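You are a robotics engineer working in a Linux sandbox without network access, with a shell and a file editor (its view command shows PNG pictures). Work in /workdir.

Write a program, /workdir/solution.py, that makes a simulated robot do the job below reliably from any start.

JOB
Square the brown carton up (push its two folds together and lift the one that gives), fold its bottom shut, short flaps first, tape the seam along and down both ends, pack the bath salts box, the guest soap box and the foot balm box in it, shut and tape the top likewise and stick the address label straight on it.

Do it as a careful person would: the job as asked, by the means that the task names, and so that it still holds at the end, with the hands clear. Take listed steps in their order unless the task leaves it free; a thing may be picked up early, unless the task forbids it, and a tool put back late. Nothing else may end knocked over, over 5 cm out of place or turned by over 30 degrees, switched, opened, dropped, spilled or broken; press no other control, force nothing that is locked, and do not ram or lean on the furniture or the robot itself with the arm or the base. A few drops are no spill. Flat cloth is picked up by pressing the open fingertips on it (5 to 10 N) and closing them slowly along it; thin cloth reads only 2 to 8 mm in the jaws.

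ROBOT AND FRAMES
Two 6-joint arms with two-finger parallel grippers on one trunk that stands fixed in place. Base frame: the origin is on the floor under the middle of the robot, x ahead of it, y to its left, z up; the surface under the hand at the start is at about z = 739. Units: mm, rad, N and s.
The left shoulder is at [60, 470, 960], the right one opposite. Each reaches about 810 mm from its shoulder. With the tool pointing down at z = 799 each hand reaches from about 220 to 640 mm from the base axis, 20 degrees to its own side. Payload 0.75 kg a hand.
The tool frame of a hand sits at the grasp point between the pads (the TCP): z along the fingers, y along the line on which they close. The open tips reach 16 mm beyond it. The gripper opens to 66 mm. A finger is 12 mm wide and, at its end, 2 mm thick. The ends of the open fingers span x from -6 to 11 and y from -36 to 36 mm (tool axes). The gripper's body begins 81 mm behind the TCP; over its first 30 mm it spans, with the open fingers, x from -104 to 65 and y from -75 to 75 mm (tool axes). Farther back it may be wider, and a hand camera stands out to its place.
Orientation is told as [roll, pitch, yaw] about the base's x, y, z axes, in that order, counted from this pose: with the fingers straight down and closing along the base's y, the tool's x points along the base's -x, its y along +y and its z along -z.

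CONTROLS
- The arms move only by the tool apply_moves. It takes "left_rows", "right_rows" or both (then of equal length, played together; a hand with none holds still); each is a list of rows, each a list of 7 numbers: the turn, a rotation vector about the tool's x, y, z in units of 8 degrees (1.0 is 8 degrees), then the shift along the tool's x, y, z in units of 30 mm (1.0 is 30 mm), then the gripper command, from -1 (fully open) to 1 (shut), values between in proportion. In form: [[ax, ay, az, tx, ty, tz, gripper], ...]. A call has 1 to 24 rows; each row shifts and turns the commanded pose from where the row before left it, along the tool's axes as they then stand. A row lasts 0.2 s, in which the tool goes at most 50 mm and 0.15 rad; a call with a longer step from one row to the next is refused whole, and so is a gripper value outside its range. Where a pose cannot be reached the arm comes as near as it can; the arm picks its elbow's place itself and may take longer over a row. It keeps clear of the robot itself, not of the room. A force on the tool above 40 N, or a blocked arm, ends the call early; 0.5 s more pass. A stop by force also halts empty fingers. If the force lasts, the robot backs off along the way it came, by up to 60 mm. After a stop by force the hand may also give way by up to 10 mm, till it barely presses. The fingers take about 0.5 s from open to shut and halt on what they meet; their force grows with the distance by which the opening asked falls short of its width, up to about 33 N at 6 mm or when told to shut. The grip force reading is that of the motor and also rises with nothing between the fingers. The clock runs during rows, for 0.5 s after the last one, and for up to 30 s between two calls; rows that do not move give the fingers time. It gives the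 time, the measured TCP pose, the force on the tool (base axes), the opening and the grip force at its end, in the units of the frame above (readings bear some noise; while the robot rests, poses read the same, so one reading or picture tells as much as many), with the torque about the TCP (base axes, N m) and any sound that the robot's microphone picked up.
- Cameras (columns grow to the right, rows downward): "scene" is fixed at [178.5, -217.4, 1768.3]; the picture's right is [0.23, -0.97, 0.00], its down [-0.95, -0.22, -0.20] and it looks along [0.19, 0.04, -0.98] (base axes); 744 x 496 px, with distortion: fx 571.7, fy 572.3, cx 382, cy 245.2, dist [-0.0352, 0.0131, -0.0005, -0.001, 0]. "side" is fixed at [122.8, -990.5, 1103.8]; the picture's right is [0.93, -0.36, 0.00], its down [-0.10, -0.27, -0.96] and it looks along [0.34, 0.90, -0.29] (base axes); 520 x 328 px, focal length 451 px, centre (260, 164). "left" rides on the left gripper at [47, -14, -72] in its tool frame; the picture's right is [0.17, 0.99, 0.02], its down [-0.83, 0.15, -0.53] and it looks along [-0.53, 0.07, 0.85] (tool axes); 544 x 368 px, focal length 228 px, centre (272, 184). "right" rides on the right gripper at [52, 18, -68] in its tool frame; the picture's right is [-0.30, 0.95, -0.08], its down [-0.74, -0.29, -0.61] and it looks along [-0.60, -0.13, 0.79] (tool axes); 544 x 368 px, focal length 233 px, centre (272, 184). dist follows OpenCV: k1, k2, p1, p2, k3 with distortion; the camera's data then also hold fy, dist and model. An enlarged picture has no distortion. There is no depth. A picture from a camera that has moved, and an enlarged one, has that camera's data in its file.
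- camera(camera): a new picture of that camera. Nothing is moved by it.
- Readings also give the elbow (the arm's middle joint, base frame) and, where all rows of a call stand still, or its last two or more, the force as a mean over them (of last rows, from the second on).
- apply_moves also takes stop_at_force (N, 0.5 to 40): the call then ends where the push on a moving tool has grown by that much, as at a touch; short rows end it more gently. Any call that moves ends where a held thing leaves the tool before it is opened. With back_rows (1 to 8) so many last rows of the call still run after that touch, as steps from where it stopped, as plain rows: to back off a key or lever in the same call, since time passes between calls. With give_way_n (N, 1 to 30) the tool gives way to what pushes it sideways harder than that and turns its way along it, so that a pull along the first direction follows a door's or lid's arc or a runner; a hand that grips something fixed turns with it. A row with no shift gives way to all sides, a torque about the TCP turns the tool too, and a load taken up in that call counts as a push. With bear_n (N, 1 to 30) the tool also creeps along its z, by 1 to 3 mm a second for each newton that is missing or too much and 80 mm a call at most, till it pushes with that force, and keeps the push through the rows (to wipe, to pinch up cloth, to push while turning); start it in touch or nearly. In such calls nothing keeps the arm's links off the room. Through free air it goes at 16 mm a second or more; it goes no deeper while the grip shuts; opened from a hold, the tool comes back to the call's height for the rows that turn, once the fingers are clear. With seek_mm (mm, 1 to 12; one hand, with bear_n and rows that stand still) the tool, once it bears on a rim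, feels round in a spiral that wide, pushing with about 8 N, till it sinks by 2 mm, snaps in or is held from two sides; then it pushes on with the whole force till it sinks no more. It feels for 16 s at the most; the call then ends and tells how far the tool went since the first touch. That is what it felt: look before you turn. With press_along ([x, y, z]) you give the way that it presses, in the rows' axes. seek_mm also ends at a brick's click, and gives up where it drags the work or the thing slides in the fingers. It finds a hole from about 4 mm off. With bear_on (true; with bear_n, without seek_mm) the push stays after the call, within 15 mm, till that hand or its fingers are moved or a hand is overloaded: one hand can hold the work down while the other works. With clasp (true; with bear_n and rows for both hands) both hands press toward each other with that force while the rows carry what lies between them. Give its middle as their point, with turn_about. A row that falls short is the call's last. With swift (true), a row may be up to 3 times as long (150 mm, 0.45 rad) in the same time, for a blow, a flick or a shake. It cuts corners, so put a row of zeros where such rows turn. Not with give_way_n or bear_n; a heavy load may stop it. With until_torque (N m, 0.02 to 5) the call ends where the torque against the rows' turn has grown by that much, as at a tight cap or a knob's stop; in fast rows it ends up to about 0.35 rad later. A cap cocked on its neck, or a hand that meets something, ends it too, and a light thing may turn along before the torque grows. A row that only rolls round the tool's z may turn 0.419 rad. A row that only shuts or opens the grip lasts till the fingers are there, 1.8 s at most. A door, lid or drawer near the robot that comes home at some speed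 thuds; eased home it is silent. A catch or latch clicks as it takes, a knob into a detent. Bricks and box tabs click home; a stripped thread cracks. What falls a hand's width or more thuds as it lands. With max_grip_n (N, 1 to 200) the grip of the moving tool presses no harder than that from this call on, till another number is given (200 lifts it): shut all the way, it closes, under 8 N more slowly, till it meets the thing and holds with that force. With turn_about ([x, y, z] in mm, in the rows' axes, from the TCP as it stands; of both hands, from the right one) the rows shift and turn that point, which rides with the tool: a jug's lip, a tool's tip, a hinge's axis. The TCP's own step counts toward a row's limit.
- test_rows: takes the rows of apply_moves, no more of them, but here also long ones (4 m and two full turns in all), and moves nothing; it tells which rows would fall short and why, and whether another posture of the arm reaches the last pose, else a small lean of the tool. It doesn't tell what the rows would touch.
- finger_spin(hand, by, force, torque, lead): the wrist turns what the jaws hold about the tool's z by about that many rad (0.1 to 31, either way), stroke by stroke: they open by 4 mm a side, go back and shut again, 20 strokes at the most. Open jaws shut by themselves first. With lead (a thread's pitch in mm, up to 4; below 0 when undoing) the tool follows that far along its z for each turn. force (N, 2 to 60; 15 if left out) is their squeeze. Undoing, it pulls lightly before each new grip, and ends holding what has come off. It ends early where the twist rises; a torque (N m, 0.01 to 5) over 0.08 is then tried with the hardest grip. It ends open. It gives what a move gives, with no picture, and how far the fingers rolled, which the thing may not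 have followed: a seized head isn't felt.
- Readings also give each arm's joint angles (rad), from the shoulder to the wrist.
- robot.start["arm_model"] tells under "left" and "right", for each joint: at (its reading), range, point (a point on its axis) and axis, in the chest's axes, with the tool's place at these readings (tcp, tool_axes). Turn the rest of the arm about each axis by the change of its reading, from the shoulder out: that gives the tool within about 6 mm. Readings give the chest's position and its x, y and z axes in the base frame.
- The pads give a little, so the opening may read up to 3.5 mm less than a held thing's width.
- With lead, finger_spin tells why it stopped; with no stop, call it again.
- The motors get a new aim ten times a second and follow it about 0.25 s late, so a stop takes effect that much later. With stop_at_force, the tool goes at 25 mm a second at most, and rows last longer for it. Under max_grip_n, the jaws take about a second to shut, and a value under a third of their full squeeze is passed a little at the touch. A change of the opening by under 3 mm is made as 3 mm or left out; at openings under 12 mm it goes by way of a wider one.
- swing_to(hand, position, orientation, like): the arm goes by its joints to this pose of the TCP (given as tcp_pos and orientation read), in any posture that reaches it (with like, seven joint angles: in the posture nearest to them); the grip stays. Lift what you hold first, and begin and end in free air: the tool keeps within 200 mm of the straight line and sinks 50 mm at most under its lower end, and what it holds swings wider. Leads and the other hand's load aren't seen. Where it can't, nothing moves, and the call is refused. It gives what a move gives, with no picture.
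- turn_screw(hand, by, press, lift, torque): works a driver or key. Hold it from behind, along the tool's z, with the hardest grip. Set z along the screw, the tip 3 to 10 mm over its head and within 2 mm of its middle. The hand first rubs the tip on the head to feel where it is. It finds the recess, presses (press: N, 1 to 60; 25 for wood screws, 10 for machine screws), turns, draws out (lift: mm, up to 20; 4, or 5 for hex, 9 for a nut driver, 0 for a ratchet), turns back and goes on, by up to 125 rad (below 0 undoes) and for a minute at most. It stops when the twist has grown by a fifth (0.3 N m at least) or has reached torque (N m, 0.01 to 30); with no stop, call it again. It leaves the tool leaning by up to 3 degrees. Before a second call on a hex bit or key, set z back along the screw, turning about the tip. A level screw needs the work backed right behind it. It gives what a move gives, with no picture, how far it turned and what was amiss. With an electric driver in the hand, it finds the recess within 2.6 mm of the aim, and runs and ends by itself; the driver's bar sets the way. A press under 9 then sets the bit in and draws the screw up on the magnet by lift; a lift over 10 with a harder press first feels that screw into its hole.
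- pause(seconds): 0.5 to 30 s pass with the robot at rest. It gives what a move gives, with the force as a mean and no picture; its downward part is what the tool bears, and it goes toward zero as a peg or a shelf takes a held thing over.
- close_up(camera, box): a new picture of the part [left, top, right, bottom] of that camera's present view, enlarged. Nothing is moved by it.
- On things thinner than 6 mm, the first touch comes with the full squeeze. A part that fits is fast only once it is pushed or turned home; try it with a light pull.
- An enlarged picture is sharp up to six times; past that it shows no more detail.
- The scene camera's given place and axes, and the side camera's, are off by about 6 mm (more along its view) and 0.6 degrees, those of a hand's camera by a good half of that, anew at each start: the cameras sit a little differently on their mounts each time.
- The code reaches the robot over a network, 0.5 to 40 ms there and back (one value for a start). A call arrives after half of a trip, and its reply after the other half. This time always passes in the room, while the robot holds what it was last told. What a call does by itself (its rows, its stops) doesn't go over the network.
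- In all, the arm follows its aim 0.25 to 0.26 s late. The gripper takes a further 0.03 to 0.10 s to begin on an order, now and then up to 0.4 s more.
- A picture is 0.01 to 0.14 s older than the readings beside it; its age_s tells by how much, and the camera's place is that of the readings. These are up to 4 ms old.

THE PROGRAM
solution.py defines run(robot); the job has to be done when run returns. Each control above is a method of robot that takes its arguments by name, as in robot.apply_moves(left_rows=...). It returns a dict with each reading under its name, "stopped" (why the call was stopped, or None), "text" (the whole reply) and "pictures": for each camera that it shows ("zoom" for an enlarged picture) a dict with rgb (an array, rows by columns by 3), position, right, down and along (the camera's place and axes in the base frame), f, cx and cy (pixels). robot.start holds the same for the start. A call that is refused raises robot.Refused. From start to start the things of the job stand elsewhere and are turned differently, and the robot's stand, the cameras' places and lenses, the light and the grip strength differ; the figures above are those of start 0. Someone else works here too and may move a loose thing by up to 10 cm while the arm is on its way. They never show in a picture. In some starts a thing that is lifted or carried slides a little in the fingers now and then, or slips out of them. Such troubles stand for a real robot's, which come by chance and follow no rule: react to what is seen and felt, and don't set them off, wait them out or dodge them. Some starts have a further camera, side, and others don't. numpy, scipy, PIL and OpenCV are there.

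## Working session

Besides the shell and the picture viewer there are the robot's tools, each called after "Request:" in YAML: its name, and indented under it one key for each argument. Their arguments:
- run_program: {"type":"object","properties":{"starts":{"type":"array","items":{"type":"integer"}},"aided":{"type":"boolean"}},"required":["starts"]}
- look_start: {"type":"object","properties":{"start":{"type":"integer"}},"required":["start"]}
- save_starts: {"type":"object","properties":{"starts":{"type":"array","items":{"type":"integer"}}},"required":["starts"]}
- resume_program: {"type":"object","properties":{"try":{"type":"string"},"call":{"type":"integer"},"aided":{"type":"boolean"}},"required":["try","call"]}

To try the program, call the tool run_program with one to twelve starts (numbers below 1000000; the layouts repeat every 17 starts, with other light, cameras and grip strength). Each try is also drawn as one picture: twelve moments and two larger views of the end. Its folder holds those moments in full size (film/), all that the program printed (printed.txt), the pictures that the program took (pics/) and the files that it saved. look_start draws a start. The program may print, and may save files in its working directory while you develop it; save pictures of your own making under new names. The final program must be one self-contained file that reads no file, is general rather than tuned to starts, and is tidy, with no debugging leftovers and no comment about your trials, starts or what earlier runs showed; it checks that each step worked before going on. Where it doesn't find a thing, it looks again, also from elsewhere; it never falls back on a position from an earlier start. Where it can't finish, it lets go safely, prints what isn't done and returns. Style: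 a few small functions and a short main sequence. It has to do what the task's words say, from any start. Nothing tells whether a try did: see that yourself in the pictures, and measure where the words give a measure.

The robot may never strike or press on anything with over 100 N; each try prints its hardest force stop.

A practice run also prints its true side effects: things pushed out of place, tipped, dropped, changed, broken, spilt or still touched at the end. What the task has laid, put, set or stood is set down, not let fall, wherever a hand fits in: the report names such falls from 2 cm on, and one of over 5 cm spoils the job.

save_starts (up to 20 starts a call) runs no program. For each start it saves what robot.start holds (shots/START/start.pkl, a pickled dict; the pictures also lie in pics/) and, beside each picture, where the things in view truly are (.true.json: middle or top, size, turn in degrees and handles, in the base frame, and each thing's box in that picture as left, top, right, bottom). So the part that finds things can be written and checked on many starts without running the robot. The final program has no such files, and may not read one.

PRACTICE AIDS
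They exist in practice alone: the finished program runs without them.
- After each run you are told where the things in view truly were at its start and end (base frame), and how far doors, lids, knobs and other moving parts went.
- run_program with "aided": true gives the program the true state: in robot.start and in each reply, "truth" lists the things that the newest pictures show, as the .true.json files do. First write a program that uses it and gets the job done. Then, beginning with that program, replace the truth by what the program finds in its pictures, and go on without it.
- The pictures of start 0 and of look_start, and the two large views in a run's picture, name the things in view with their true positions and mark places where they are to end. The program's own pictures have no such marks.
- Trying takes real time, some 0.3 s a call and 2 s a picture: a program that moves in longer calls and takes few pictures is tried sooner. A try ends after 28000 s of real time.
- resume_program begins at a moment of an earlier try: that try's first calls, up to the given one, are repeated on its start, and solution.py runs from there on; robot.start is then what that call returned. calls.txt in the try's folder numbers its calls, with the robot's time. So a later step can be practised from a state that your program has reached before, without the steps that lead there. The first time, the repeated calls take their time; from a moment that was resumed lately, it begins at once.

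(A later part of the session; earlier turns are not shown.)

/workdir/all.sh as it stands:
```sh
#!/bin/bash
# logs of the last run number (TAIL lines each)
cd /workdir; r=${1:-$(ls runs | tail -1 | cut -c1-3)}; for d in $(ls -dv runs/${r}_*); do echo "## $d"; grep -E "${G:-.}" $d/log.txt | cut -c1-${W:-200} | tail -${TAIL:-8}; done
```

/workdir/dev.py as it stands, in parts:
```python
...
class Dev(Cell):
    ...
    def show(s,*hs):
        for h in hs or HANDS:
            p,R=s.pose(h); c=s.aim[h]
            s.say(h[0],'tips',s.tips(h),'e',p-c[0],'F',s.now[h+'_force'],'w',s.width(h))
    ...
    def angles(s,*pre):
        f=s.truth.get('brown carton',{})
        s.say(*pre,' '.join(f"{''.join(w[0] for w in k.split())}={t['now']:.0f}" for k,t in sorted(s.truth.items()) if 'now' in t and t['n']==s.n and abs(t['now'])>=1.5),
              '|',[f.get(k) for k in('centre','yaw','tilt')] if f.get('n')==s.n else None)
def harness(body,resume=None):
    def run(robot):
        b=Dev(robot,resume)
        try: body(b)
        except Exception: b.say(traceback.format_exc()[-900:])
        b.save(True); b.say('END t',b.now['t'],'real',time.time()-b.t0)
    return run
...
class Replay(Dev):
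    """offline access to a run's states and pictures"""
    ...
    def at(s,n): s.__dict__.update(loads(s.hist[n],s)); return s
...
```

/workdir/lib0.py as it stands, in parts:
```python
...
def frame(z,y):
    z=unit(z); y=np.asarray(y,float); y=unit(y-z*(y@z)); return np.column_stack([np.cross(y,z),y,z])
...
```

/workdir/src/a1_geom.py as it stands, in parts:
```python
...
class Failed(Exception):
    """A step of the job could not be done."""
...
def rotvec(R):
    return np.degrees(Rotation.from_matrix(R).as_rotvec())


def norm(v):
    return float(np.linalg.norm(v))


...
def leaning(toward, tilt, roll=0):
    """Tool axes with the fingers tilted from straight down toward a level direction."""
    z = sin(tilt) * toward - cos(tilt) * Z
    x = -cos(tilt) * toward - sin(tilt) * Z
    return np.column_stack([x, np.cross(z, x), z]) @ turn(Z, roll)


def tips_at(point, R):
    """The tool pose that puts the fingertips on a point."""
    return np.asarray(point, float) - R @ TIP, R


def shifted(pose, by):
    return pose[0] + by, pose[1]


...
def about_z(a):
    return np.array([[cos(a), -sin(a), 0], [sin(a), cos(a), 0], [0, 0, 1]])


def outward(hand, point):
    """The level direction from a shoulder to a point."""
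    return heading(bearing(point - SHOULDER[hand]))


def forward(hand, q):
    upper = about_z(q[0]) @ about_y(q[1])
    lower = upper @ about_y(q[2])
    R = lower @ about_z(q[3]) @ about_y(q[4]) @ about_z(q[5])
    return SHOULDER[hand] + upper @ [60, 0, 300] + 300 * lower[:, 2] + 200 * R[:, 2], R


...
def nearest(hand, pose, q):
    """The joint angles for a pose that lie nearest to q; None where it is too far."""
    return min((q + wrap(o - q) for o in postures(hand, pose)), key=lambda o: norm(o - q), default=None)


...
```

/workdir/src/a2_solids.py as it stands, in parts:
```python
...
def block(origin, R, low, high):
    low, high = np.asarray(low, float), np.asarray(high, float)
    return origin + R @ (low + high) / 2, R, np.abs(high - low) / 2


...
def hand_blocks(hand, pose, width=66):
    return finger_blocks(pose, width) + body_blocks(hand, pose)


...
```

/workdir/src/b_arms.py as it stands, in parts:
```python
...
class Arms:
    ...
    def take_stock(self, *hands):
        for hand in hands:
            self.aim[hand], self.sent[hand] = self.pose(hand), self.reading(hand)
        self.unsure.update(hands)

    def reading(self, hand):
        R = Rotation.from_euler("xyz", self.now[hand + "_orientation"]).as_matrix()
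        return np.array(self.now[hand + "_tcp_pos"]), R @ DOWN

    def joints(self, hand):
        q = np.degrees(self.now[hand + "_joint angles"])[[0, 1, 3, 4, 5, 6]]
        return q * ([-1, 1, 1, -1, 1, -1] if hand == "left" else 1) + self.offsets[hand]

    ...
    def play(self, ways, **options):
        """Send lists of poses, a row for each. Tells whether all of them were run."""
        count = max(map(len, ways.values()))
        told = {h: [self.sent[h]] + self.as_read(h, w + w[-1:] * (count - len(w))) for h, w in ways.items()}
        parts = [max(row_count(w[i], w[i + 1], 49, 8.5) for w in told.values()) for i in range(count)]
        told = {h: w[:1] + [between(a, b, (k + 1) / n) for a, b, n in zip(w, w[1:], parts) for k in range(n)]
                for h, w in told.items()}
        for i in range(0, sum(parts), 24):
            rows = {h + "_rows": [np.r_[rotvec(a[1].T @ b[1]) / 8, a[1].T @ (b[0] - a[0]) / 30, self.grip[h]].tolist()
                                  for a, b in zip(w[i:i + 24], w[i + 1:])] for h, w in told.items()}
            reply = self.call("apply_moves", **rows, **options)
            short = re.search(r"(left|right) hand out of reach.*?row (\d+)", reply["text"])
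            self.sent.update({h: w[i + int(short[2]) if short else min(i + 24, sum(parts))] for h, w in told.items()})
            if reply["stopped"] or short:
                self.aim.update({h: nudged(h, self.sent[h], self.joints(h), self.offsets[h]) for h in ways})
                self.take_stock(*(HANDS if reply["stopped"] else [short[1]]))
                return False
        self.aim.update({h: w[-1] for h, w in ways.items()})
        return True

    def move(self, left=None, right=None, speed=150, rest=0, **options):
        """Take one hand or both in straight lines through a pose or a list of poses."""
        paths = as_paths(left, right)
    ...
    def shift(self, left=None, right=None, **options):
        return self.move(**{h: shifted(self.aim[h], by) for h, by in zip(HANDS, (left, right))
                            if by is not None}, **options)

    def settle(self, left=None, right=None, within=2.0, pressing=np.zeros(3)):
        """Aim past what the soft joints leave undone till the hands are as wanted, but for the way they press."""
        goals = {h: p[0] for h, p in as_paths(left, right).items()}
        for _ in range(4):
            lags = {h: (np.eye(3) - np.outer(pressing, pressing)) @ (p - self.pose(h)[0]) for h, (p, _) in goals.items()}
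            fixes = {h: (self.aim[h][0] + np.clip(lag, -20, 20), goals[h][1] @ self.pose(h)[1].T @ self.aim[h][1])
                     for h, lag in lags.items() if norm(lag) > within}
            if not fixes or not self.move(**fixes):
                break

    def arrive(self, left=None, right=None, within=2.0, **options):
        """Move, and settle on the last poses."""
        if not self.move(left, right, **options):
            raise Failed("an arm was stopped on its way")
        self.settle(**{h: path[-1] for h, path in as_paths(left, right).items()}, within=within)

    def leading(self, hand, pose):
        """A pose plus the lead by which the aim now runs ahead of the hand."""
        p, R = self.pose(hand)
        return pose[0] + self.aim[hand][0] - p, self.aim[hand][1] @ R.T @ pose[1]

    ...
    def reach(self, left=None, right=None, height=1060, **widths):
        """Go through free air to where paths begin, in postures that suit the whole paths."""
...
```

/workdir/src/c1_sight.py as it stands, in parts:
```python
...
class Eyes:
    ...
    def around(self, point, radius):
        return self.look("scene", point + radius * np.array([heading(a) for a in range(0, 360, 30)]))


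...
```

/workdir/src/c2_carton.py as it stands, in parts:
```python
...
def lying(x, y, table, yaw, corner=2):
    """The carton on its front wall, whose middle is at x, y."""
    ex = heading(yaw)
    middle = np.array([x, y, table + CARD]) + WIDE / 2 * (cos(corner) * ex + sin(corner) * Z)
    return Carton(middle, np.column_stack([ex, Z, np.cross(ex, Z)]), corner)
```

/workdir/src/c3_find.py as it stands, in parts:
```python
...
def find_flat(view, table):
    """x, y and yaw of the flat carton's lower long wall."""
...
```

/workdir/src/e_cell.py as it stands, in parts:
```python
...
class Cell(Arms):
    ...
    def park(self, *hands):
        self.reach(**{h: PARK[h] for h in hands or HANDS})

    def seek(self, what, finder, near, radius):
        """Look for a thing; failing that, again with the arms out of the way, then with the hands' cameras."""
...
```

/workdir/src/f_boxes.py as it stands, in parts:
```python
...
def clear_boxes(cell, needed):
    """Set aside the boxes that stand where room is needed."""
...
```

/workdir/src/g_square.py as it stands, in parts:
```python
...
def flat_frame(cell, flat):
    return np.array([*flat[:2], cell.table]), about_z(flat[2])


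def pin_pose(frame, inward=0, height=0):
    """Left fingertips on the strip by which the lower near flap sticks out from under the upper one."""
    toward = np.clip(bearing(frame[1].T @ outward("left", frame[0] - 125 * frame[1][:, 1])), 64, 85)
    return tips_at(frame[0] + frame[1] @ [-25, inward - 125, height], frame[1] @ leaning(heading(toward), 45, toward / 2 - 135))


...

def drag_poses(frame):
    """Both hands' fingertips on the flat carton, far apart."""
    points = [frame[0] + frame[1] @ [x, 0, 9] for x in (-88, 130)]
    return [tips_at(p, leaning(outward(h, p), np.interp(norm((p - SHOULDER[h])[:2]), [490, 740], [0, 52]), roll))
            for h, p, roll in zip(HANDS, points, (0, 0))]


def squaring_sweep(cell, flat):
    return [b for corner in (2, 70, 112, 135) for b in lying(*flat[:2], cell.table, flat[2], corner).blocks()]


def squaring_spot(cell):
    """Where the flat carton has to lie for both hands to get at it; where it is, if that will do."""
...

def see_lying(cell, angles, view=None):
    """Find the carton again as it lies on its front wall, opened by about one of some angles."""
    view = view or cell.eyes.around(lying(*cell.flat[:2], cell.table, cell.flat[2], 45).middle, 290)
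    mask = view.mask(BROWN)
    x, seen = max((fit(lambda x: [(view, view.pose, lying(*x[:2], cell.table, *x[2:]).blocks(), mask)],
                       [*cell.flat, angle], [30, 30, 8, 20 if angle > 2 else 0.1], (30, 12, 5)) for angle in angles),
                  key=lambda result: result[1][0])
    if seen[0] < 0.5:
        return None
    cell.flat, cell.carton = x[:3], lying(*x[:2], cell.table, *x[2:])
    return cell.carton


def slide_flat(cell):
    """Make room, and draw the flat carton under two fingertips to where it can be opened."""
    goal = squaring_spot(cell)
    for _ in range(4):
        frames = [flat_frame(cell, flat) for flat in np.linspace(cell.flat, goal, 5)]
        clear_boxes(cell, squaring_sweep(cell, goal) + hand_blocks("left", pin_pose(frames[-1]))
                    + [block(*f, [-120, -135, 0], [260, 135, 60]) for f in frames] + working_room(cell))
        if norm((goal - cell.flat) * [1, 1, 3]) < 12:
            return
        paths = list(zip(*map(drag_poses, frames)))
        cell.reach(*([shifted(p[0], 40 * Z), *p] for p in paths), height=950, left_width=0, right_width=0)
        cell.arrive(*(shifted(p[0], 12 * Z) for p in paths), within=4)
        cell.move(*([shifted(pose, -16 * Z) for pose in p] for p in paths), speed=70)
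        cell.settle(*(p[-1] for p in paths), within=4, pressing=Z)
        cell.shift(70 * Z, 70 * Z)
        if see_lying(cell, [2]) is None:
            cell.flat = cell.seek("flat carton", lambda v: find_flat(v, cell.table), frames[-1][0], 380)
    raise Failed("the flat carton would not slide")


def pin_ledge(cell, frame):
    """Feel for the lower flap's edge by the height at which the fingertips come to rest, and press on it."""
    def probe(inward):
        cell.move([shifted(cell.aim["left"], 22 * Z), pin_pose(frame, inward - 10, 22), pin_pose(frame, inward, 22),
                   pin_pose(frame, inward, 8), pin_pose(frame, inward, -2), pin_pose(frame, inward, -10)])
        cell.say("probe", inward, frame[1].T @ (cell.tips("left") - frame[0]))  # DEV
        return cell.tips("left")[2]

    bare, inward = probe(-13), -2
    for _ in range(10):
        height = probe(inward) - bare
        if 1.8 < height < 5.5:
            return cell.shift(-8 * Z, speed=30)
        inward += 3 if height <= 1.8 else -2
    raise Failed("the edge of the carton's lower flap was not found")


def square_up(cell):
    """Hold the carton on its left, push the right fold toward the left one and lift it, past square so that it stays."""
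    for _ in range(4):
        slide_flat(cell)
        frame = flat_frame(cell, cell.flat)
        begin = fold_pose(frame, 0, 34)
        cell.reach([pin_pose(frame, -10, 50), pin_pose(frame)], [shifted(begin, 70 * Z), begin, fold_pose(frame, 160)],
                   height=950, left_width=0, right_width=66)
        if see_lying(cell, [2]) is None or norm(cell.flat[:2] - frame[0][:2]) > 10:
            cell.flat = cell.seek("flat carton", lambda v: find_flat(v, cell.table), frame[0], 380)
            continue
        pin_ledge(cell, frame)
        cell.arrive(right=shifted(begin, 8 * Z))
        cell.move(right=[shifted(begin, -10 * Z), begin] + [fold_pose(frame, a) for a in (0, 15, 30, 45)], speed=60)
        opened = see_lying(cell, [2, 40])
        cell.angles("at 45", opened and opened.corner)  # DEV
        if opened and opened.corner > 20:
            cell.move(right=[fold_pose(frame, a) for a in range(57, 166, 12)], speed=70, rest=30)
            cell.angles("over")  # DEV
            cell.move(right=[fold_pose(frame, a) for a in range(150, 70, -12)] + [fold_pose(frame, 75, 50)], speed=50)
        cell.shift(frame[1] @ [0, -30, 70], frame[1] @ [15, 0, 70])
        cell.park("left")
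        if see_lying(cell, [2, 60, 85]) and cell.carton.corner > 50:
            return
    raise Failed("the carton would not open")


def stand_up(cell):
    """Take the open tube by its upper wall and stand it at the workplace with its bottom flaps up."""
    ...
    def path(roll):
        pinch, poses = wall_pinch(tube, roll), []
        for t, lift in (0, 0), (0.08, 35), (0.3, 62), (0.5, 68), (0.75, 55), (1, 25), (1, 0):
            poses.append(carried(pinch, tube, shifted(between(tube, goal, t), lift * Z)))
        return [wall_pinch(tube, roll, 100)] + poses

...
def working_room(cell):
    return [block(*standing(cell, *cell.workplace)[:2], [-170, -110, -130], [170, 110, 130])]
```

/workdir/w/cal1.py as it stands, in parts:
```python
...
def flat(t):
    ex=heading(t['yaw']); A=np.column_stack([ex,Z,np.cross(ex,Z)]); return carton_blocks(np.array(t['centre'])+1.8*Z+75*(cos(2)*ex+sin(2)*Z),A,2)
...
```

Request:
run_program:
  starts: [0,3,8]
  aided: true

```text
start 0: the program ran to its end; ended at 204 s after 135 calls; force stops 4, the hardest at 62 N; side effects: none; picture: runs/058_start0/film.png
truly, at the start (base frame, mm): brown carton middle [380.0, -240.0, 741.0], turned -55.0 degrees; bath salts box middle [356.0, 133.0, 757.0], turned 112.0 degrees; brown carton inside top [344.0, -265.0, 817.0], turned -55.0 degrees; guest soap box middle [286.0, -2.0, 753.0], turned -20.0 degrees; foot balm box middle [250.0, 121.0, 755.0], turned -87.0 degrees; address label middle [499.0, 56.0, 814.0], turned -52.0 degrees; brown carton back bottom flap middle [393.0, -413.0, 750.0], turned to 0.0 degrees (shut 90.0, open 0.0); label feeder middle [519.0, 72.0, 776.0], turned -52.0 degrees; brown carton back wall middle [466.0, -363.0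, 750.0], turned to 178.0 degrees (shut 90.0, open 0.0); brown carton right bottom flap middle [416.0, -440.0, 743.0], turned to -0.0 degrees (shut 90.0, open 0.0); brown carton front bottom flap middle [307.0, -290.0, 741.0], turned to 0.0 degrees (shut 90.0, open 0.0); brown carton left bottom flap middle [290.0, -259.0, 747.0], turned to 0.0 degrees (shut 90.0, open 0.0); brown carton left top flap middle [430.0, -162.0, 747.0], turned to 0.0 degrees (shut 90.0, open 0.0); brown carton left wall middle [360.0, -211.0, 747.0], turned to 2.0 degrees (shut 90.0, open 0.0); brown carton back top flap middle [539.0, -312.0, 750.0], turned to 0.0 degrees (shut 90.0, open 0.0); brown carton front top flap middle [453.0, -189.0, 741.0], turned to 0.0 degrees (shut 90.0, open 0.0)
truly, at the end (base frame, mm): brown carton middle [366.0, -212.0, 741.0], turned -84.0 degrees; bath salts box middle [356.0, 133.0, 757.0], turned 112.0 degrees; brown carton inside top [322.0, -216.0, 817.0], turned -84.0 degrees; guest soap box middle [379.0, 299.0, 753.0], turned 180.0 degrees; foot balm box middle [250.0, 121.0, 755.0], turned -87.0 degrees; address label middle [499.0, 56.0, 814.0], turned -52.0 degrees; brown carton back wall middle [381.0, -361.0, 750.0], turned to 178.0 degrees (shut 90.0, open 0.0); brown carton left top flap middle [447.0, -169.0, 747.0], turned to 0.0 degrees (shut 90.0, open 0.0); brown carton left wall middle [363.0, -177.0, 747.0], turned to 2.0 degrees (shut 90.0, open 0.0); brown carton front top flap middle [455.0, -203.0, 741.0], turned to 0.1 degrees (shut 90.0, open 0.0); brown carton back bottom flap middle [292.0, -370.0, 750.0], turned to 0.0 degrees (shut 90.0, open 0.0); brown carton back top flap middle [469.0, -353.0, 750.0], turned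 to 0.0 degrees (shut 90.0, open 0.0); brown carton right bottom flap middle [300.0, -404.0, 743.0], turned to 0.0 degrees (shut 90.0, open 0.0); brown carton left bottom flap middle [278.0, -185.0, 747.0], turned to 0.0 degrees (shut 90.0, open 0.0); brown carton front bottom flap middle [278.0, -221.0, 741.0], turned to 0.1 degrees (shut 90.0, open 0.0); label feeder middle [519.0, 72.0, 776.0], turned -52.0 degrees
truly, parts that move: brown carton back bottom flap turns from 90 (shut) to 0 (open) degrees: 0 at the start, 0 to 0 on the way, 0 at the end; brown carton back wall turns from 90 (shut) to 0 (open) degrees: 178 at the start, 178 to 178 on the way, 178 at the end; brown carton right bottom flap turns from 90 (shut) to 0 (open) degrees: -0 at the start, -0 to -0 on the way, 0 at the end; brown carton front bottom flap turns from 90 (shut) to 0 (open) degrees: 0 at the start, 0 to 0.1 on the way, 0.1 at the end; brown carton left bottom flap turns from 90 (shut) to 0 (open) degrees: 0 at the start, 0 to 0 on the way, 0 at the end; brown carton left top flap turns from 90 (shut) to 0 (open) degrees: 0 at the start, 0 to 0 on the way, 0 at the end; brown carton left wall turns from 90 (shut) to 0 (open) degrees: 2 at the start, 2 to 2 on the way, 2 at the end; brown carton back top flap turns from 90 (shut) to 0 (open) degrees: 0 at the start, 0 to 0 on the way, 0 at the end

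start 3: the program ran to its end; ended at 176 s after 123 calls; force stops 3, the hardest at 50 N; side effects: gift carton left bottom is still touched; picture: runs/058_start3/film.png
truly, at the start (base frame, mm): brown carton middle [444.0, -147.0, 742.0], turned -68.0 degrees; bath salts box middle [385.0, 63.0, 761.0], turned -149.0 degrees; brown carton inside top [402.0, -164.0, 819.0], turned -68.0 degrees; guest soap box middle [384.0, 227.0, 756.0], turned -3.0 degrees; foot balm box middle [259.0, 169.0, 759.0], turned -47.0 degrees; address label middle [525.0, 125.0, 815.0], turned -76.0 degrees; brown carton left bottom flap middle [352.0, -146.0, 749.0], turned to 0.0 degrees (shut 90.0, open 0.0); brown carton front bottom flap middle [361.0, -180.0, 742.0], turned to 0.0 degrees (shut 90.0, open 0.0); brown carton left wall middle [431.0, -115.0, 749.0], turned to 2.0 degrees (shut 90.0, open 0.0); brown carton back bottom flap middle [417.0, -319.0, 751.0], turned to 0.0 degrees (shut 90.0, open 0.0); label feeder middle [550.0, 131.0, 778.0], turned -76.0 degrees; brown carton back wall middle [499.0, -286.0, 751.0], turned to 178.0 degrees (shut 90.0, open 0.0); brown carton right bottom flap middle [433.0, -351.0, 745.0], turned to -0.0 degrees (shut 90.0, open 0.0); brown carton left top flap middle [509.0, -83.0, 749.0], turned to 0.0 degrees (shut 90.0, open 0.0); brown carton front top flap middle [526.0, -114.0, 742.0], turned to 0.0 degrees (shut 90.0, open 0.0); brown carton right wall middle [512.0, -319.0, 745.0], turned to 2.0 degrees (shut 90.0, open 0.0)
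truly, at the end (base frame, mm): brown carton middle [469.0, -163.0, 742.0], turned -88.0 degrees; bath salts box middle [375.0, 324.0, 761.0], turned 180.0 degrees; brown carton inside top [425.0, -164.0, 819.0], turned -88.0 degrees; guest soap box middle [384.0, 227.0, 756.0], turned -3.0 degrees; foot balm box middle [259.0, 169.0, 759.0], turned -47.0 degrees; address label middle [525.0, 125.0, 815.0], turned -76.0 degrees; brown carton left bottom flap middle [383.0, -130.0, 748.0], turned to 0.4 degrees (shut 90.0, open 0.0); brown carton front bottom flap middle [380.0, -165.0, 742.0], turned to -0.0 degrees (shut 90.0, open 0.0); brown carton right wall middle [475.0, -348.0, 745.0], turned to 2.0 degrees (shut 90.0, open 0.0); brown carton left wall middle [468.0, -128.0, 749.0], turned to 2.0 degrees (shut 90.0, open 0.0); brown carton right bottom flap middle [390.0, -350.0, 745.0], turned to 0.0 degrees (shut 90.0, open 0.0); brown carton back wall middle [474.0, -312.0, 751.0], turned to 178.0 degrees (shut 90.0, open 0.0); brown carton back bottom flap middle [385.0, -315.0, 751.0], turned to 0.0 degrees (shut 90.0, open 0.0); brown carton right top flap middle [560.0, -345.0, 745.0], turned to 0.0 degrees (shut 90.0, open 0.0); brown carton back top flap middle [563.0, -310.0, 751.0], turned to 0.0 degrees (shut 90.0, open 0.0); red tape gun middle [576.0, -534.0, 769.0], turned -19.0 degrees
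truly, parts that move: brown carton left bottom flap turns from 90 (shut) to 0 (open) degrees: 0 at the start, 0 to 0.5 on the way, 0.4 at the end; brown carton front bottom flap turns from 90 (shut) to 0 (open) degrees: 0 at the start, 0 to 0.1 on the way, -0 at the end; brown carton left wall turns from 90 (shut) to 0 (open) degrees: 2 at the start, 2 to 2 on the way, 2 at the end; brown carton back bottom flap turns from 90 (shut) to 0 (open) degrees: 0 at the start, 0 to 0 on the way, 0 at the end; brown carton back wall turns from 90 (shut) to 0 (open) degrees: 178 at the start, 178 to 178 on the way, 178 at the end; brown carton right bottom flap turns from 90 (shut) to 0 (open) degrees: -0 at the start, -0 to -0 on the way, 0 at the end; brown carton left top flap turns from 90 (shut) to 0 (open) degrees: 0 at the start, 0 to 0 on the way, 0 at the end; brown carton front top flap turns from 90 (shut) to 0 (open) degrees: 0 at the start, 0 to 0 on the way, 0 at the end

start 8: the program ran to its end; ended at 167 s after 103 calls; force stops 1, the hardest at 40 N; side effects: gift carton front bottom is still touched; picture: runs/058_start8/film.png
truly, at the start (base frame, mm): brown carton middle [495.0, -66.0, 741.0], turned -76.0 degrees; bath salts box middle [458.0, 141.0, 758.0], turned -160.0 degrees; brown carton inside top [451.0, -77.0, 818.0], turned -76.0 degrees; guest soap box middle [328.0, 153.0, 754.0], turned -63.0 degrees; foot balm box middle [361.0, 325.0, 756.0], turned 5.0 degrees; address label middle [503.0, 329.0, 814.0], turned -91.0 degrees; brown carton front bottom flap middle [408.0, -88.0, 741.0], turned to 0.0 degrees (shut 90.0, open 0.0); brown carton left bottom flap middle [404.0, -53.0, 747.0], turned to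 0.0 degrees (shut 90.0, open 0.0); brown carton back bottom flap middle [445.0, -233.0, 750.0], turned to 0.0 degrees (shut 90.0, open 0.0); brown carton left wall middle [486.0, -32.0, 747.0], turned to 2.0 degrees (shut 90.0, open 0.0); label feeder middle [529.0, 328.0, 777.0], turned -91.0 degrees; brown carton back wall middle [531.0, -212.0, 750.0], turned to 178.0 degrees (shut 90.0, open 0.0); brown carton right bottom flap middle [457.0, -266.0, 744.0], turned to -0.0 degrees (shut 90.0, open 0.0); brown carton right wall middle [540.0, -246.0, 744.0], turned to 2.0 degrees (shut 90.0, open 0.0); brown carton left top flap middle [569.0, -11.0, 747.0], turned to 0.0 degrees (shut 90.0, open 0.0); brown carton front top flap middle [581.0, -45.0, 741.0], turned to 0.0 degrees (shut 90.0, open 0.0)
truly, at the end (base frame, mm): brown carton middle [505.0, -49.0, 741.0], turned -81.0 degrees; bath salts box middle [407.0, 220.0, 758.0], turned 136.0 degrees; brown carton inside top [461.0, -56.0, 818.0], turned -81.0 degrees; guest soap box middle [328.0, 153.0, 754.0], turned -63.0 degrees; foot balm box middle [361.0, 325.0, 756.0], turned 5.0 degrees; address label middle [503.0, 329.0, 814.0], turned -91.0 degrees; brown carton front bottom flap middle [417.0, -63.0, 741.0], turned to -0.0 degrees (shut 90.0, open 0.0); brown carton left bottom flap middle [415.0, -28.0, 747.0], turned to 0.0 degrees (shut 90.0, open 0.0); brown carton right wall middle [535.0, -231.0, 744.0], turned to 2.0 degrees (shut 90.0, open 0.0); brown carton left wall middle [499.0, -14.0, 747.0], turned to 2.0 degrees (shut 90.0, open 0.0); brown carton right top flap middle [619.0, -217.0, 744.0], turned to -0.0 degrees (shut 90.0, open 0.0); brown carton back wall middle [529.0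, -197.0, 750.0], turned to 178.0 degrees (shut 90.0, open 0.0); brown carton right bottom flap middle [451.0, -245.0, 744.0], turned to -0.0 degrees (shut 90.0, open 0.0); brown carton back bottom flap middle [441.0, -211.0, 750.0], turned to 0.0 degrees (shut 90.0, open 0.0); brown carton back top flap middle [617.0, -182.0, 750.0], turned to 0.0 degrees (shut 90.0, open 0.0); red tape gun middle [738.0, -369.0, 768.0], turned -12.0 degrees
truly, parts that move: brown carton front bottom flap turns from 90 (shut) to 0 (open) degrees: 0 at the start, 0 to 0 on the way, -0 at the end; brown carton left bottom flap turns from 90 (shut) to 0 (open) degrees: 0 at the start, 0 to 0 on the way, 0 at the end; brown carton back bottom flap turns from 90 (shut) to 0 (open) degrees: 0 at the start, 0 to 0 on the way, 0 at the end; brown carton left wall turns from 90 (shut) to 0 (open) degrees: 2 at the start, 2 to 2 on the way, 2 at the end; brown carton back wall turns from 90 (shut) to 0 (open) degrees: 178 at the start, 178 to 178 on the way, 178 at the end; brown carton right bottom flap turns from 90 (shut) to 0 (open) degrees: -0 at the start, -0 to -0 on the way, -0 at the end; brown carton right wall turns from 90 (shut) to 0 (open) degrees: 2 at the start, 2 to 2 on the way, 2 at the end; brown carton left top flap turns from 90 (shut) to 0 (open) degrees: 0 at the start, 0 to 0 on the way, 0 at the end
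```

```bash
cd /workdir && TAIL=30 W=230 ./all.sh
```

```text
## runs/058_start0
[48] surveyed [ 379.5 -240.3  -55.2] 740.5  | [[380.0, -240.0, 741.0], -55.0, 0]
[86] STOP ['stopped in row 7 (right hand): the force on the tool passed its limit at 49 N (the readings are from after the stop); the commanded pose is now the measured one']
[101] STOP ['stopped in row 5 (right hand): the force on the tool passed its limit at 48 N (the readings are from after the stop); the commanded pose is now the measured one']
[114] STOP ['stopped in row 5 (right hand): the force on the tool passed its limit at 62 N (the readings are from after the stop); the commanded pose is now the measured one']
[129] STOP ['stopped in row 5 (right hand): the force on the tool passed its limit at 61 N (the readings are from after the stop); the commanded pose is now the measured one']
[135] Traceback (most recent call last):
  File "/workdir/dev.py", line 62, in run
    try: body(b)
         ~~~~^^^
  File "solution.py", line 5, in body
    square_up(b); b.angles('squared',b.flat,b.carton.corner)
    ~~~~~~~~~^^^
  File "/workdir/src/g_square.py", line 111, in square_up
    slide_flat(cell)
    ~~~~~~~~~~^^^^^^
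  File "/workdir/src/g_square.py", line 88, in slide_flat
    raise Failed("the flat carton would not slide")
dev.Failed: the flat carton would not slide
[135] END t 204.0 real 179.8
## runs/058_start3
[79] STOP ['stopped in row 6 (right hand): the force on the tool passed its limit at 44 N (the readings are from after the stop); the commanded pose is now the measured one']
[90] STOP ['stopped in row 5 (right hand): the force on the tool passed its limit at 50 N (the readings are from after the stop); the commanded pose is now the measured one']
[101] STOP ['stopped in row 4 (right hand): the force on the tool passed its limit at 44 N (the readings are from after the stop); the commanded pose is now the measured one']
[113] STOP ["left hand out of reach, approached as far as the arm can: row 3 (row 3: the arm would meet the robot's body; short by 8.0 mm and 0.0 rad)"]
[113] probe -13 [ -29.3 -146.5   21.7]
[114] STOP ["left hand out of reach, approached as far as the arm can: row 1 (row 1: the arm would meet the robot's body; short by 14.0 mm and 0.0 rad)"]
[114] probe -2 [ -30.1 -146.9   20.5]
[115] probe 1 [ -24.1 -123.1    3.9]
[116] probe 4 [ -23.6 -121.1    3.8]
[117] probe 7 [ -22.3 -119.2    3.8]
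[118] probe 10 [ -20.7 -114.4    9.7]
[119] probe 13 [ -21.  -111.4    9.6]
[120] probe 16 [ -20.5 -107.2    9.6]
[121] probe 19 [ -20.5 -105.2    9.7]
[122] probe 22 [ -20.1 -102.7    9.7]
[123] probe 25 [-19.9 -98.5   9.8]
[123] Traceback (most recent call last):
  File "/workdir/dev.py", line 62, in run
    try: body(b)
         ~~~~^^^
  File "solution.py", line 5, in body
    square_up(b); b.angles('squared',b.flat,b.carton.corner)
    ~~~~~~~~~^^^
  File "/workdir/src/g_square.py", line 119, in square_up
    pin_ledge(cell, frame)
    ~~~~~~~~~^^^^^^^^^^^^^
  File "/workdir/src/g_square.py", line 105, in pin_ledge
    raise Failed("the edge of the carton's lower flap was not found")
dev.Failed: the edge of the carton's lower flap was not found
[123] END t 175.7 real 155.7
## runs/058_start8
[50] surveyed [492.1 -68.9 -76.5] 739.9  | [[495.0, -66.0, 741.0], -76.0, 0]
[83] STOP ['stopped in row 7 (right hand): the force on the tool passed its limit at 40 N (the readings are from after the stop); the commanded pose is now the measured one']
[93] probe -13 [ -26.7 -138.    -0.9]
[94] probe -2 [ -26.3 -128.1   -0.8]
[95] probe 1 [ -25.4 -127.9   -1. ]
[96] probe 4 [ -24.4 -124.    -1. ]
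[97] probe 7 [ -24.5 -121.    -0.8]
[98] probe 10 [ -24.6 -116.8   -0.9]
[99] probe 13 [ -25.4 -113.    -0.8]
[100] probe 16 [ -26.  -110.5   -0.7]
[101] probe 19 [ -25.2 -107.1   -0.6]
[102] probe 22 [ -25.4 -104.9   -0.8]
[103] probe 25 [ -24.1 -102.3   -0.7]
[103] Traceback (most recent call last):
  File "/workdir/dev.py", line 62, in run
    try: body(b)
         ~~~~^^^
  File "solution.py", line 5, in body
    square_up(b); b.angles('squared',b.flat,b.carton.corner)
    ~~~~~~~~~^^^
  File "/workdir/src/g_square.py", line 119, in square_up
    pin_ledge(cell, frame)
    ~~~~~~~~~^^^^^^^^^^^^^
  File "/workdir/src/g_square.py", line 105, in pin_ledge
    raise Failed("the edge of the carton's lower flap was not found")
dev.Failed: the edge of the carton's lower flap was not found
[103] END t 166.8 real 143.3
```

```bash
cd /workdir && cat > w/stiff.py <<'E'
import sys; sys.path[:0]=['/workdir']
from dev import *
def jac(hand,q):
    p,R=forward(hand,q); o=[forward(hand,q+e) for e in 0.01*np.eye(6)]
    return np.array([np.r_[(a-p)/1000*57.3,rotvec(B@R.T)] for a,B in o])*100
for d in('058_start0','058_start3','058_start8'):
  r=Replay(d)
  for h in HANDS:
    A=[];B=[];Q=[]
    for n in sorted(r.hist):
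        r.at(n); q=r.joints(h)-r.offsets[h]; q1=nearest(h,r.reading(h),q); qc=nearest(h,r.sent[h],q)
        if qc is None or q1 is None or norm(qc-q1)<1e-3: continue
        t=jac(h,q)@np.r_[r.now[h+'_force'],r.now[h+'_moment']]
        if not A or norm(A[-1]-(qc-q1))>0.05: A.append(qc-q1);B.append(-t);Q.append(q)
    A=np.array(A);B=np.array(B)
    print(d,h,len(A),' | '.join('k=%.0f b=%.2f res=%.2f sd=%.2f'%((lambda c:(c[0]*57.3,c[1],np.std(B[:,j]-np.polyval(c,A[:,j])),np.std(B[:,j])))(np.polyfit(A[:,j],B[:,j],1))) for j in range(6)))
E
python3 w/stiff.py
```

```text
058_start0 left 86 k=2 b=-0.04 res=0.47 sd=0.47 | k=33 b=0.22 res=0.76 sd=0.95 | k=82 b=0.19 res=0.90 sd=1.12 | k=-0 b=-0.02 res=0.09 sd=0.09 | k=14 b=-0.19 res=0.71 sd=0.72 | k=0 b=-0.01 res=0.04 sd=0.04
058_start0 right 50 k=33 b=0.10 res=0.28 sd=0.33 | k=43 b=0.46 res=0.84 sd=0.93 | k=165 b=0.69 res=0.73 sd=1.64 | k=11 b=0.01 res=0.12 sd=0.13 | k=-31 b=-0.15 res=0.79 sd=0.81 | k=0 b=-0.00 res=0.03 sd=0.03
058_start3 left 74 k=28 b=-0.06 res=0.46 sd=0.48 | k=71 b=0.73 res=1.28 sd=1.85 | k=142 b=0.85 res=0.84 sd=1.27 | k=5 b=-0.04 res=0.19 sd=0.19 | k=79 b=-0.03 res=0.79 sd=0.98 | k=0 b=-0.00 res=0.04 sd=0.04
058_start3 right 46 k=40 b=0.06 res=0.26 sd=0.29 | k=31 b=0.48 res=1.05 sd=1.07 | k=151 b=0.67 res=0.75 sd=1.83 | k=11 b=0.07 res=0.12 sd=0.13 | k=-53 b=-0.14 res=0.92 sd=0.94 | k=-0 b=0.00 res=0.03 sd=0.03
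058_start8 left 59 k=29 b=-0.14 res=0.35 sd=0.38 | k=157 b=2.95 res=2.14 sd=3.48 | k=135 b=0.86 res=1.06 sd=1.36 | k=8 b=-0.10 res=0.25 sd=0.26 | k=139 b=-0.44 res=0.86 sd=1.61 | k=1 b=0.00 res=0.03 sd=0.03
058_start8 right 31 k=14 b=-0.16 res=0.58 sd=0.58 | k=18 b=-0.43 res=0.62 sd=0.65 | k=144 b=0.58 res=0.81 sd=1.34 | k=7 b=0.02 res=0.14 sd=0.15 | k=-115 b=-0.93 res=0.78 sd=0.94 | k=2 b=-0.00 res=0.03 sd=0.03
```

```bash
cd /workdir && python3 - <<'E'
s=open('src/g_square.py').read()
s=s.replace('''        cell.move(*([shifted(pose, -16 * Z) for pose in p] for p in paths), speed=70)
        cell.settle(*(p[-1] for p in paths), within=4, pressing=Z)
''','''        cell.move(*([cell.leading(h, pose) for pose in p[:1] * 6 + p] for h, p in zip(HANDS, paths)), speed=70, bear_n=8)
        cell.show(); cell.angles("dragged", goal)  # DEV
''')
a=s.index('    bare, inward = probe(-13)'); b=s.index('    raise Failed("the edge of')
s=s[:a]+'''    top, inward = probe(20), 9
    for _ in range(10):
        drop = top - probe(inward)
        if 3.5 < drop < 8:
            return cell.shift(-8 * Z, speed=30)
        inward += 7 if drop >= 8 else -3
'''+s[b:]
s=s.replace('''        cell.move([shifted(cell.aim["left"], 22 * Z), pin_pose(frame, inward - 10, 22), pin_pose(frame, inward, 22),
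                   pin_pose(frame, inward, 8), pin_pose(frame, inward, -2), pin_pose(frame, inward, -10)])
''','''        cell.move([shifted(cell.aim["left"], 25 * Z), pin_pose(frame, inward + 10, 25)] + [pin_pose(frame, inward, h) for h in (25, 10, 0, -8)])
''')
s=s.replace("[pin_pose(frame, -10, 50), pin_pose(frame)]","[pin_pose(frame, 30, 50), pin_pose(frame)]")
s=s.replace('''cell.shift(frame[1] @ [0, -30, 70], frame[1] @ [15, 0, 70])''','''cell.move([shifted(cell.aim["left"], 30 * Z)] + [shifted(pin_pose(frame, -3, h), -d * frame[1][:, 0]) for h, d in ((100, 0), (200, 60))],
                  shifted(cell.aim["right"], frame[1] @ [15, 0, 70]))''')
open('src/g_square.py','w').write(s)
s=open('src/b_arms.py').read()
s=s.replace('''        self.aim.update({h: w[-1] for h, w in ways.items()})
        return True
''','''        self.aim.update({h: w[-1] for h, w in ways.items()})
        if "bear_n" in options:
            self.take_stock(*ways)
        return True
''')
open('src/b_arms.py','w').write(s)
E
cat > solution.py <<'E'
import sys; sys.path.insert(0,'/workdir')
from dev import *
def body(b):
    square_up(b); b.angles('squared',b.flat,b.carton.corner)
    stand_up(b); b.park(); b.eyes.around(b.carton.middle,220); b.angles('stood')
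run=harness(body,('058_start0',85))
E
sed -n 76,90p runs/058_start0/calls.txt | cut -c1-150
```

```text
76 141.6 s apply_moves
77 142.5 s apply_moves
78 144.9 s apply_moves
79 146.2 s apply_moves
80 150.9 s apply_moves
81 151.6 s apply_moves
82 152.3 s apply_moves
83 153.1 s apply_moves
84 154.0 s apply_moves
85 154.8 s apply_moves
86 156.6 s apply_moves
87 157.6 s apply_moves
88 158.4 s apply_moves
89 159.1 s apply_moves
90 159.8 s apply_moves
```

Request:
resume_program:
  try: "058_start0"
  call: 85
  aided: true

```text
start 0: the program ran to its end; ended at 203 s after 38 calls; force stops 0; side effects: none; picture: runs/059_start0/film.png
truly, at the start (base frame, mm): brown carton middle [380.0, -240.0, 741.0], turned -55.0 degrees; bath salts box middle [356.0, 133.0, 757.0], turned 112.0 degrees; brown carton inside top [344.0, -265.0, 817.0], turned -55.0 degrees; guest soap box middle [286.0, -2.0, 753.0], turned -20.0 degrees; foot balm box middle [250.0, 121.0, 755.0], turned -87.0 degrees; address label middle [499.0, 56.0, 814.0], turned -52.0 degrees; brown carton back bottom flap middle [393.0, -413.0, 750.0], turned to 0.0 degrees (shut 90.0, open 0.0); label feeder middle [519.0, 72.0, 776.0], turned -52.0 degrees; brown carton back wall middle [466.0, -363.0, 750.0], turned to 178.0 degrees (shut 90.0, open 0.0); brown carton right bottom flap middle [416.0, -440.0, 743.0], turned to -0.0 degrees (shut 90.0, open 0.0); brown carton front bottom flap middle [307.0, -290.0, 741.0], turned to 0.0 degrees (shut 90.0, open 0.0); brown carton left bottom flap middle [290.0, -259.0, 747.0], turned to 0.0 degrees (shut 90.0, open 0.0); brown carton left top flap middle [430.0, -162.0, 747.0], turned to 0.0 degrees (shut 90.0, open 0.0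); brown carton left wall middle [360.0, -211.0, 747.0], turned to 2.0 degrees (shut 90.0, open 0.0); brown carton back top flap middle [539.0, -312.0, 750.0], turned to 0.0 degrees (shut 90.0, open 0.0); brown carton front top flap middle [453.0, -189.0, 741.0], turned to 0.0 degrees (shut 90.0, open 0.0)
truly, at the end (base frame, mm): brown carton middle [419.0, -225.0, 741.0], turned -107.0 degrees; bath salts box middle [356.0, 133.0, 757.0], turned 112.0 degrees; brown carton inside top [376.0, -212.0, 817.0], turned -107.0 degrees; guest soap box middle [379.0, 299.0, 753.0], turned 180.0 degrees; foot balm box middle [250.0, 121.0, 755.0], turned -87.0 degrees; address label middle [499.0, 56.0, 814.0], turned -52.0 degrees; brown carton back wall middle [376.0, -369.0, 750.0], turned to 178.0 degrees (shut 90.0, open 0.0); brown carton left wall middle [429.0, -191.0, 747.0], turned to 2.0 degrees (shut 90.0, open 0.0); brown carton left top flap middle [510.0, -215.0, 747.0], turned to 0.0 degrees (shut 90.0, open 0.0); brown carton back bottom flap middle [291.0, -343.0, 750.0], turned to 0.0 degrees (shut 90.0, open 0.0); brown carton right bottom flap middle [285.0, -378.0, 743.0], turned to 0.0 degrees (shut 90.0, open 0.0); brown carton back top flap middle [461.0, -394.0, 750.0], turned to -0.0 degrees (shut 90.0, open 0.0); brown carton left bottom flap middle [347.0, -167.0, 747.0], turned to 0.0 degrees (shut 90.0, open 0.0); brown carton front top flap middle [504.0, -250.0, 741.0], turned to 0.0 degrees (shut 90.0, open 0.0); brown carton front bottom flap middle [334.0, -200.0, 741.0], turned to 0.0 degrees (shut 90.0, open 0.0); label feeder middle [519.0, 72.0, 776.0], turned -52.0 degrees
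truly, parts that move: brown carton back bottom flap turns from 90 (shut) to 0 (open) degrees: 0 at the start, 0 to 0 on the way, 0 at the end; brown carton back wall turns from 90 (shut) to 0 (open) degrees: 178 at the start, 178 to 178 on the way, 178 at the end; brown carton right bottom flap turns from 90 (shut) to 0 (open) degrees: -0 at the start, -0 to -0 on the way, 0 at the end; brown carton front bottom flap turns from 90 (shut) to 0 (open) degrees: 0 at the start, 0 to 0 on the way, 0 at the end; brown carton left bottom flap turns from 90 (shut) to 0 (open) degrees: 0 at the start, 0 to 0 on the way, 0 at the end; brown carton left top flap turns from 90 (shut) to 0 (open) degrees: 0 at the start, 0 to 0 on the way, 0 at the end; brown carton left wall turns from 90 (shut) to 0 (open) degrees: 2 at the start, 2 to 2 on the way, 2 at the end; brown carton back top flap turns from 90 (shut) to 0 (open) degrees: 0 at the start, 0 to 0 on the way, -0 at the end
```

```bash
cd /workdir && TAIL=50 W=330 ./all.sh
```

```text
## runs/059_start0
[90] l tips [ 455.3 -145.   752.7] e [0. 0. 0.] F [-4.1, 6.7, 8.3] w 0.0
[90] r tips [ 392.  -346.5  752.6] e [0. 0. 0.] F [9.2, -3.1, 10.4] w 0.0
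[90] dragged [ 420 -220 -110] bw=178 lw=2 | [[412.0, -228.0, 741.0], -97.0, 0]
[102] l tips [ 455.  -147.7  752.7] e [0. 0. 0.] F [-3.9, 7.9, 6.7] w 0.0
[102] r tips [ 393.4 -349.2  752.6] e [0. 0. 0.] F [5.6, -2.1, 10.1] w 0.0
[102] dragged [ 420 -220 -110] bw=178 lw=2 | [[413.0, -227.0, 741.0], -100.0, 0]
[110] l tips [ 456.3 -151.7  753.3] e [0. 0. 0.] F [-3.1, 4.6, 6.8] w 0.0
[110] r tips [ 382.6 -348.6  752.4] e [0. 0. 0.] F [5.0, -2.3, 9.1] w 0.0
[110] dragged [ 420 -220 -110] bw=178 lw=2 | [[419.0, -223.0, 741.0], -105.0, 0]
[121] STOP ['left hand out of reach, approached as far as the arm can: row 10 (row 10: joint 2 at its end (1 is at the shoulder); short by 2.0 mm and 0.0 rad)']
[121] l tips [ 459.5 -160.3  757.7] e [0. 0. 0.] F [-5.7, 9.3, 3.9] w 0.0
[121] r tips [ 383.3 -350.2  751.9] e [ 4.4 -5.5  1.3] F [2.9, -2.7, 13.2] w 0.0
[121] dragged [ 420 -220 -110] bw=178 lw=2 | [[420.0, -225.0, 743.0], -106.0, 1]
[123] Traceback (most recent call last):
  File "/workdir/dev.py", line 62, in run
    try: body(b)
         ~~~~^^^
  File "solution.py", line 4, in body
    square_up(b); b.angles('squared',b.flat,b.carton.corner)
    ~~~~~~~~~^^^
  File "/workdir/src/g_square.py", line 110, in square_up
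    slide_flat(cell)
    ~~~~~~~~~~^^^^^^
  File "/workdir/src/g_square.py", line 88, in slide_flat
    raise Failed("the flat carton would not slide")
dev.Failed: the flat carton would not slide
[123] END t 203.2 real 50.7
```

```bash
cd /workdir && python3 - <<'E'
s=open('src/g_square.py').read()
a=s.index('def drag_poses'); b=s.index('def squaring_sweep')
s=s[:a]+'''def fingertip(hand, point):
    """Fingertips on a point, as upright as the arm's length allows."""
    return tips_at(point, leaning(outward(hand, point), np.interp(norm((point - SHOULDER[hand])[:2]), [520, 740], [0, 52])))


'''+s[b:]
a=s.index('def slide_flat'); b=s.index('def pin_ledge')
s=s[:a]+'''def drag(cell, frame, swivel, goal):
    """Turn the flat carton under the right fingertips about the left ones, then draw it along."""
    pivot, handle = (frame[0] + frame[1] @ p for p in ([-92, -40, 8], [105, 0, 12]))
    arc = [fingertip("right", pivot + about_z(a) @ (handle - pivot)) for a in np.linspace(0, swivel, 4)]
    paths = {"left": [fingertip("left", pivot)] * 4, "right": arc} if swivel else {"right": arc}
    cell.reach(**{h: [shifted(p[0], 40 * Z), *p] for h, p in paths.items()}, height=900, left_width=0, right_width=0)
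    cell.arrive(**{h: shifted(p[0], 10 * Z) for h, p in paths.items()}, within=4)
    cell.move(**{h: [cell.leading(h, shifted(pose, 10 * Z)) for pose in p[:1] * 7 + p] for h, p in paths.items()}, speed=70, bear_n=6)
    cell.settle(**{h: p[-1] for h, p in paths.items()}, within=4, pressing=Z)
    cell.shift(left=90 * Z * bool(swivel))
    cell.settle(right=fingertip("right", goal[0] + goal[1] @ [105, 0, 12]), within=3, pressing=Z, tries=9, rest=2, bear_n=6)
    cell.shift(right=70 * Z)


def slide_flat(cell):
    """Make room, and slide the flat carton to where it can be opened."""
    goal = squaring_spot(cell)
    for _ in range(9):
        frames, off = [flat_frame(cell, flat) for flat in np.linspace(cell.flat, goal, 5)], goal - cell.flat
        clear_boxes(cell, squaring_sweep(cell, goal) + hand_blocks("left", pin_pose(frames[-1]))
                    + [block(*f, [-120, -135, 0], [260, 135, 60]) for f in frames] + working_room(cell))
        if norm(off[:2]) < 7 and abs(off[2]) < 3.5:
            return
        share = min(1, 22 / abs(off[2]))
        drag(cell, frames[0], share * off[2] * (abs(off[2]) > 3), flat_frame(cell, cell.flat + share * off))
        if see_lying(cell, [2], cell.flat + share * off) is None:
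            cell.flat = cell.seek("flat carton", lambda v: find_flat(v, cell.table), frames[-1][0], 380)
        cell.angles("dragged", goal, cell.flat)  # DEV
    raise Failed("the flat carton would not slide")


'''+s[b:]
s=s.replace('''def see_lying(cell, angles, view=None):
    """Find the carton again as it lies on its front wall, opened by about one of some angles."""
    view = view or cell.eyes.around(lying(*cell.flat[:2], cell.table, cell.flat[2], 45).middle, 290)
''','''def see_lying(cell, angles, flat):
    """Find the carton again as it lies on its front wall, opened by about one of some angles."""
    view = cell.eyes.around(lying(*flat[:2], cell.table, flat[2], 45).middle, 290)
''').replace("[*cell.flat, angle]","[*flat, angle]").replace("see_lying(cell, [2]) is","see_lying(cell, [2], cell.flat) is").replace("[2, 40])","[2, 40], cell.flat)").replace("[2, 60, 85])","[2, 60, 85], cell.flat)")
open('src/g_square.py','w').write(s)
s=open('src/b_arms.py').read()
s=s.replace("within=2.0, pressing=np.zeros(3)):","within=2.0, pressing=np.zeros(3), tries=4, **options):").replace('''        for _ in range(4):
            lags''','''        for _ in range(tries):
            lags''').replace("(self.aim[h][0] + np.clip(lag, -20, 20), goals","(self.aim[h][0] + lag * min(1, 25 / norm(lag)), goals").replace("not self.move(**fixes)","not self.move(**fixes, **options)")
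open('src/b_arms.py','w').write(s)
E
```

```text
(no output)
```

Request:
resume_program:
  try: "058_start0"
  call: 85
  aided: true

```text
start 0: the program ran to its end; ended at 258 s after 76 calls; force stops 0; side effects: gift carton left bottom is still touched; picture: runs/060_start0/film.png
truly, at the start (base frame, mm): brown carton middle [380.0, -240.0, 741.0], turned -55.0 degrees; bath salts box middle [356.0, 133.0, 757.0], turned 112.0 degrees; brown carton inside top [344.0, -265.0, 817.0], turned -55.0 degrees; guest soap box middle [286.0, -2.0, 753.0], turned -20.0 degrees; foot balm box middle [250.0, 121.0, 755.0], turned -87.0 degrees; address label middle [499.0, 56.0, 814.0], turned -52.0 degrees; brown carton back bottom flap middle [393.0, -413.0, 750.0], turned to 0.0 degrees (shut 90.0, open 0.0); label feeder middle [519.0, 72.0, 776.0], turned -52.0 degrees; brown carton back wall middle [466.0, -363.0, 750.0], turned to 178.0 degrees (shut 90.0, open 0.0); brown carton right bottom flap middle [416.0, -440.0, 743.0], turned to -0.0 degrees (shut 90.0, open 0.0); brown carton front bottom flap middle [307.0, -290.0, 741.0], turned to 0.0 degrees (shut 90.0, open 0.0); brown carton left bottom flap middle [290.0, -259.0, 747.0], turned to 0.0 degrees (shut 90.0, open 0.0); brown carton left top flap middle [430.0, -162.0, 747.0], turned to 0.0 degrees (shut 90.0, open 0.0); brown carton left wall middle [360.0, -211.0, 747.0], turned to 2.0 degrees (shut 90.0, open 0.0); brown carton back top flap middle [539.0, -312.0, 750.0], turned to 0.0 degrees (shut 90.0, open 0.0); brown carton front top flap middle [453.0, -189.0, 741.0], turned to 0.0 degrees (shut 90.0, open 0.0)
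truly, at the end (base frame, mm): brown carton middle [399.0, -213.0, 741.0], turned -104.0 degrees; bath salts box middle [356.0, 133.0, 757.0], turned 112.0 degrees; brown carton inside top [355.0, -202.0, 817.0], turned -104.0 degrees; guest soap box middle [379.0, 299.0, 753.0], turned 180.0 degrees; foot balm box middle [250.0, 121.0, 755.0], turned -87.0 degrees; address label middle [499.0, 56.0, 814.0], turned -52.0 degrees; brown carton left bottom flap middle [325.0, -158.0, 747.0], turned to 0.5 degrees (shut 90.0, open 0.0); brown carton front bottom flap middle [313.0, -191.0, 741.0], turned to -0.0 degrees (shut 90.0, open 0.0); brown carton left wall middle [407.0, -179.0, 747.0], turned to 2.0 degrees (shut 90.0, open 0.0); brown carton right wall middle [353.0, -392.0, 743.0], turned to 2.0 degrees (shut 90.0, open 0.0); brown carton back wall middle [362.0, -358.0, 750.0], turned to 178.0 degrees (shut 90.0, open 0.0); brown carton right top flap middle [435.0, -413.0, 743.0], turned to 0.0 degrees (shut 90.0, open 0.0); brown carton right bottom flap middle [271.0, -371.0, 743.0], turned to -0.0 degrees (shut 90.0, open 0.0); brown carton back top flap middle [448.0, -380.0, 750.0], turned to -0.0 degrees (shut 90.0, open 0.0); brown carton back bottom flap middle [276.0, -336.0, 750.0], turned to 0.0 degrees (shut 90.0, open 0.0); red tape gun middle [455.0, -587.0, 768.0], turned 3.0 degrees
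truly, parts that move: brown carton back bottom flap turns from 90 (shut) to 0 (open) degrees: 0 at the start, 0 to 0 on the way, 0 at the end; brown carton back wall turns from 90 (shut) to 0 (open) degrees: 178 at the start, 178 to 178 on the way, 178 at the end; brown carton right bottom flap turns from 90 (shut) to 0 (open) degrees: -0 at the start, -0 to -0 on the way, -0 at the end; brown carton front bottom flap turns from 90 (shut) to 0 (open) degrees: 0 at the start, 0 to 0.1 on the way, -0 at the end; brown carton left bottom flap turns from 90 (shut) to 0 (open) degrees: 0 at the start, 0 to 0.5 on the way, 0.5 at the end; brown carton left top flap turns from 90 (shut) to 0 (open) degrees: 0 at the start, 0 to 0 on the way, 0 at the end; brown carton left wall turns from 90 (shut) to 0 (open) degrees: 2 at the start, 2 to 2 on the way, 2 at the end; brown carton back top flap turns from 90 (shut) to 0 (open) degrees: 0 at the start, 0 to 0 on the way, -0 at the end
```

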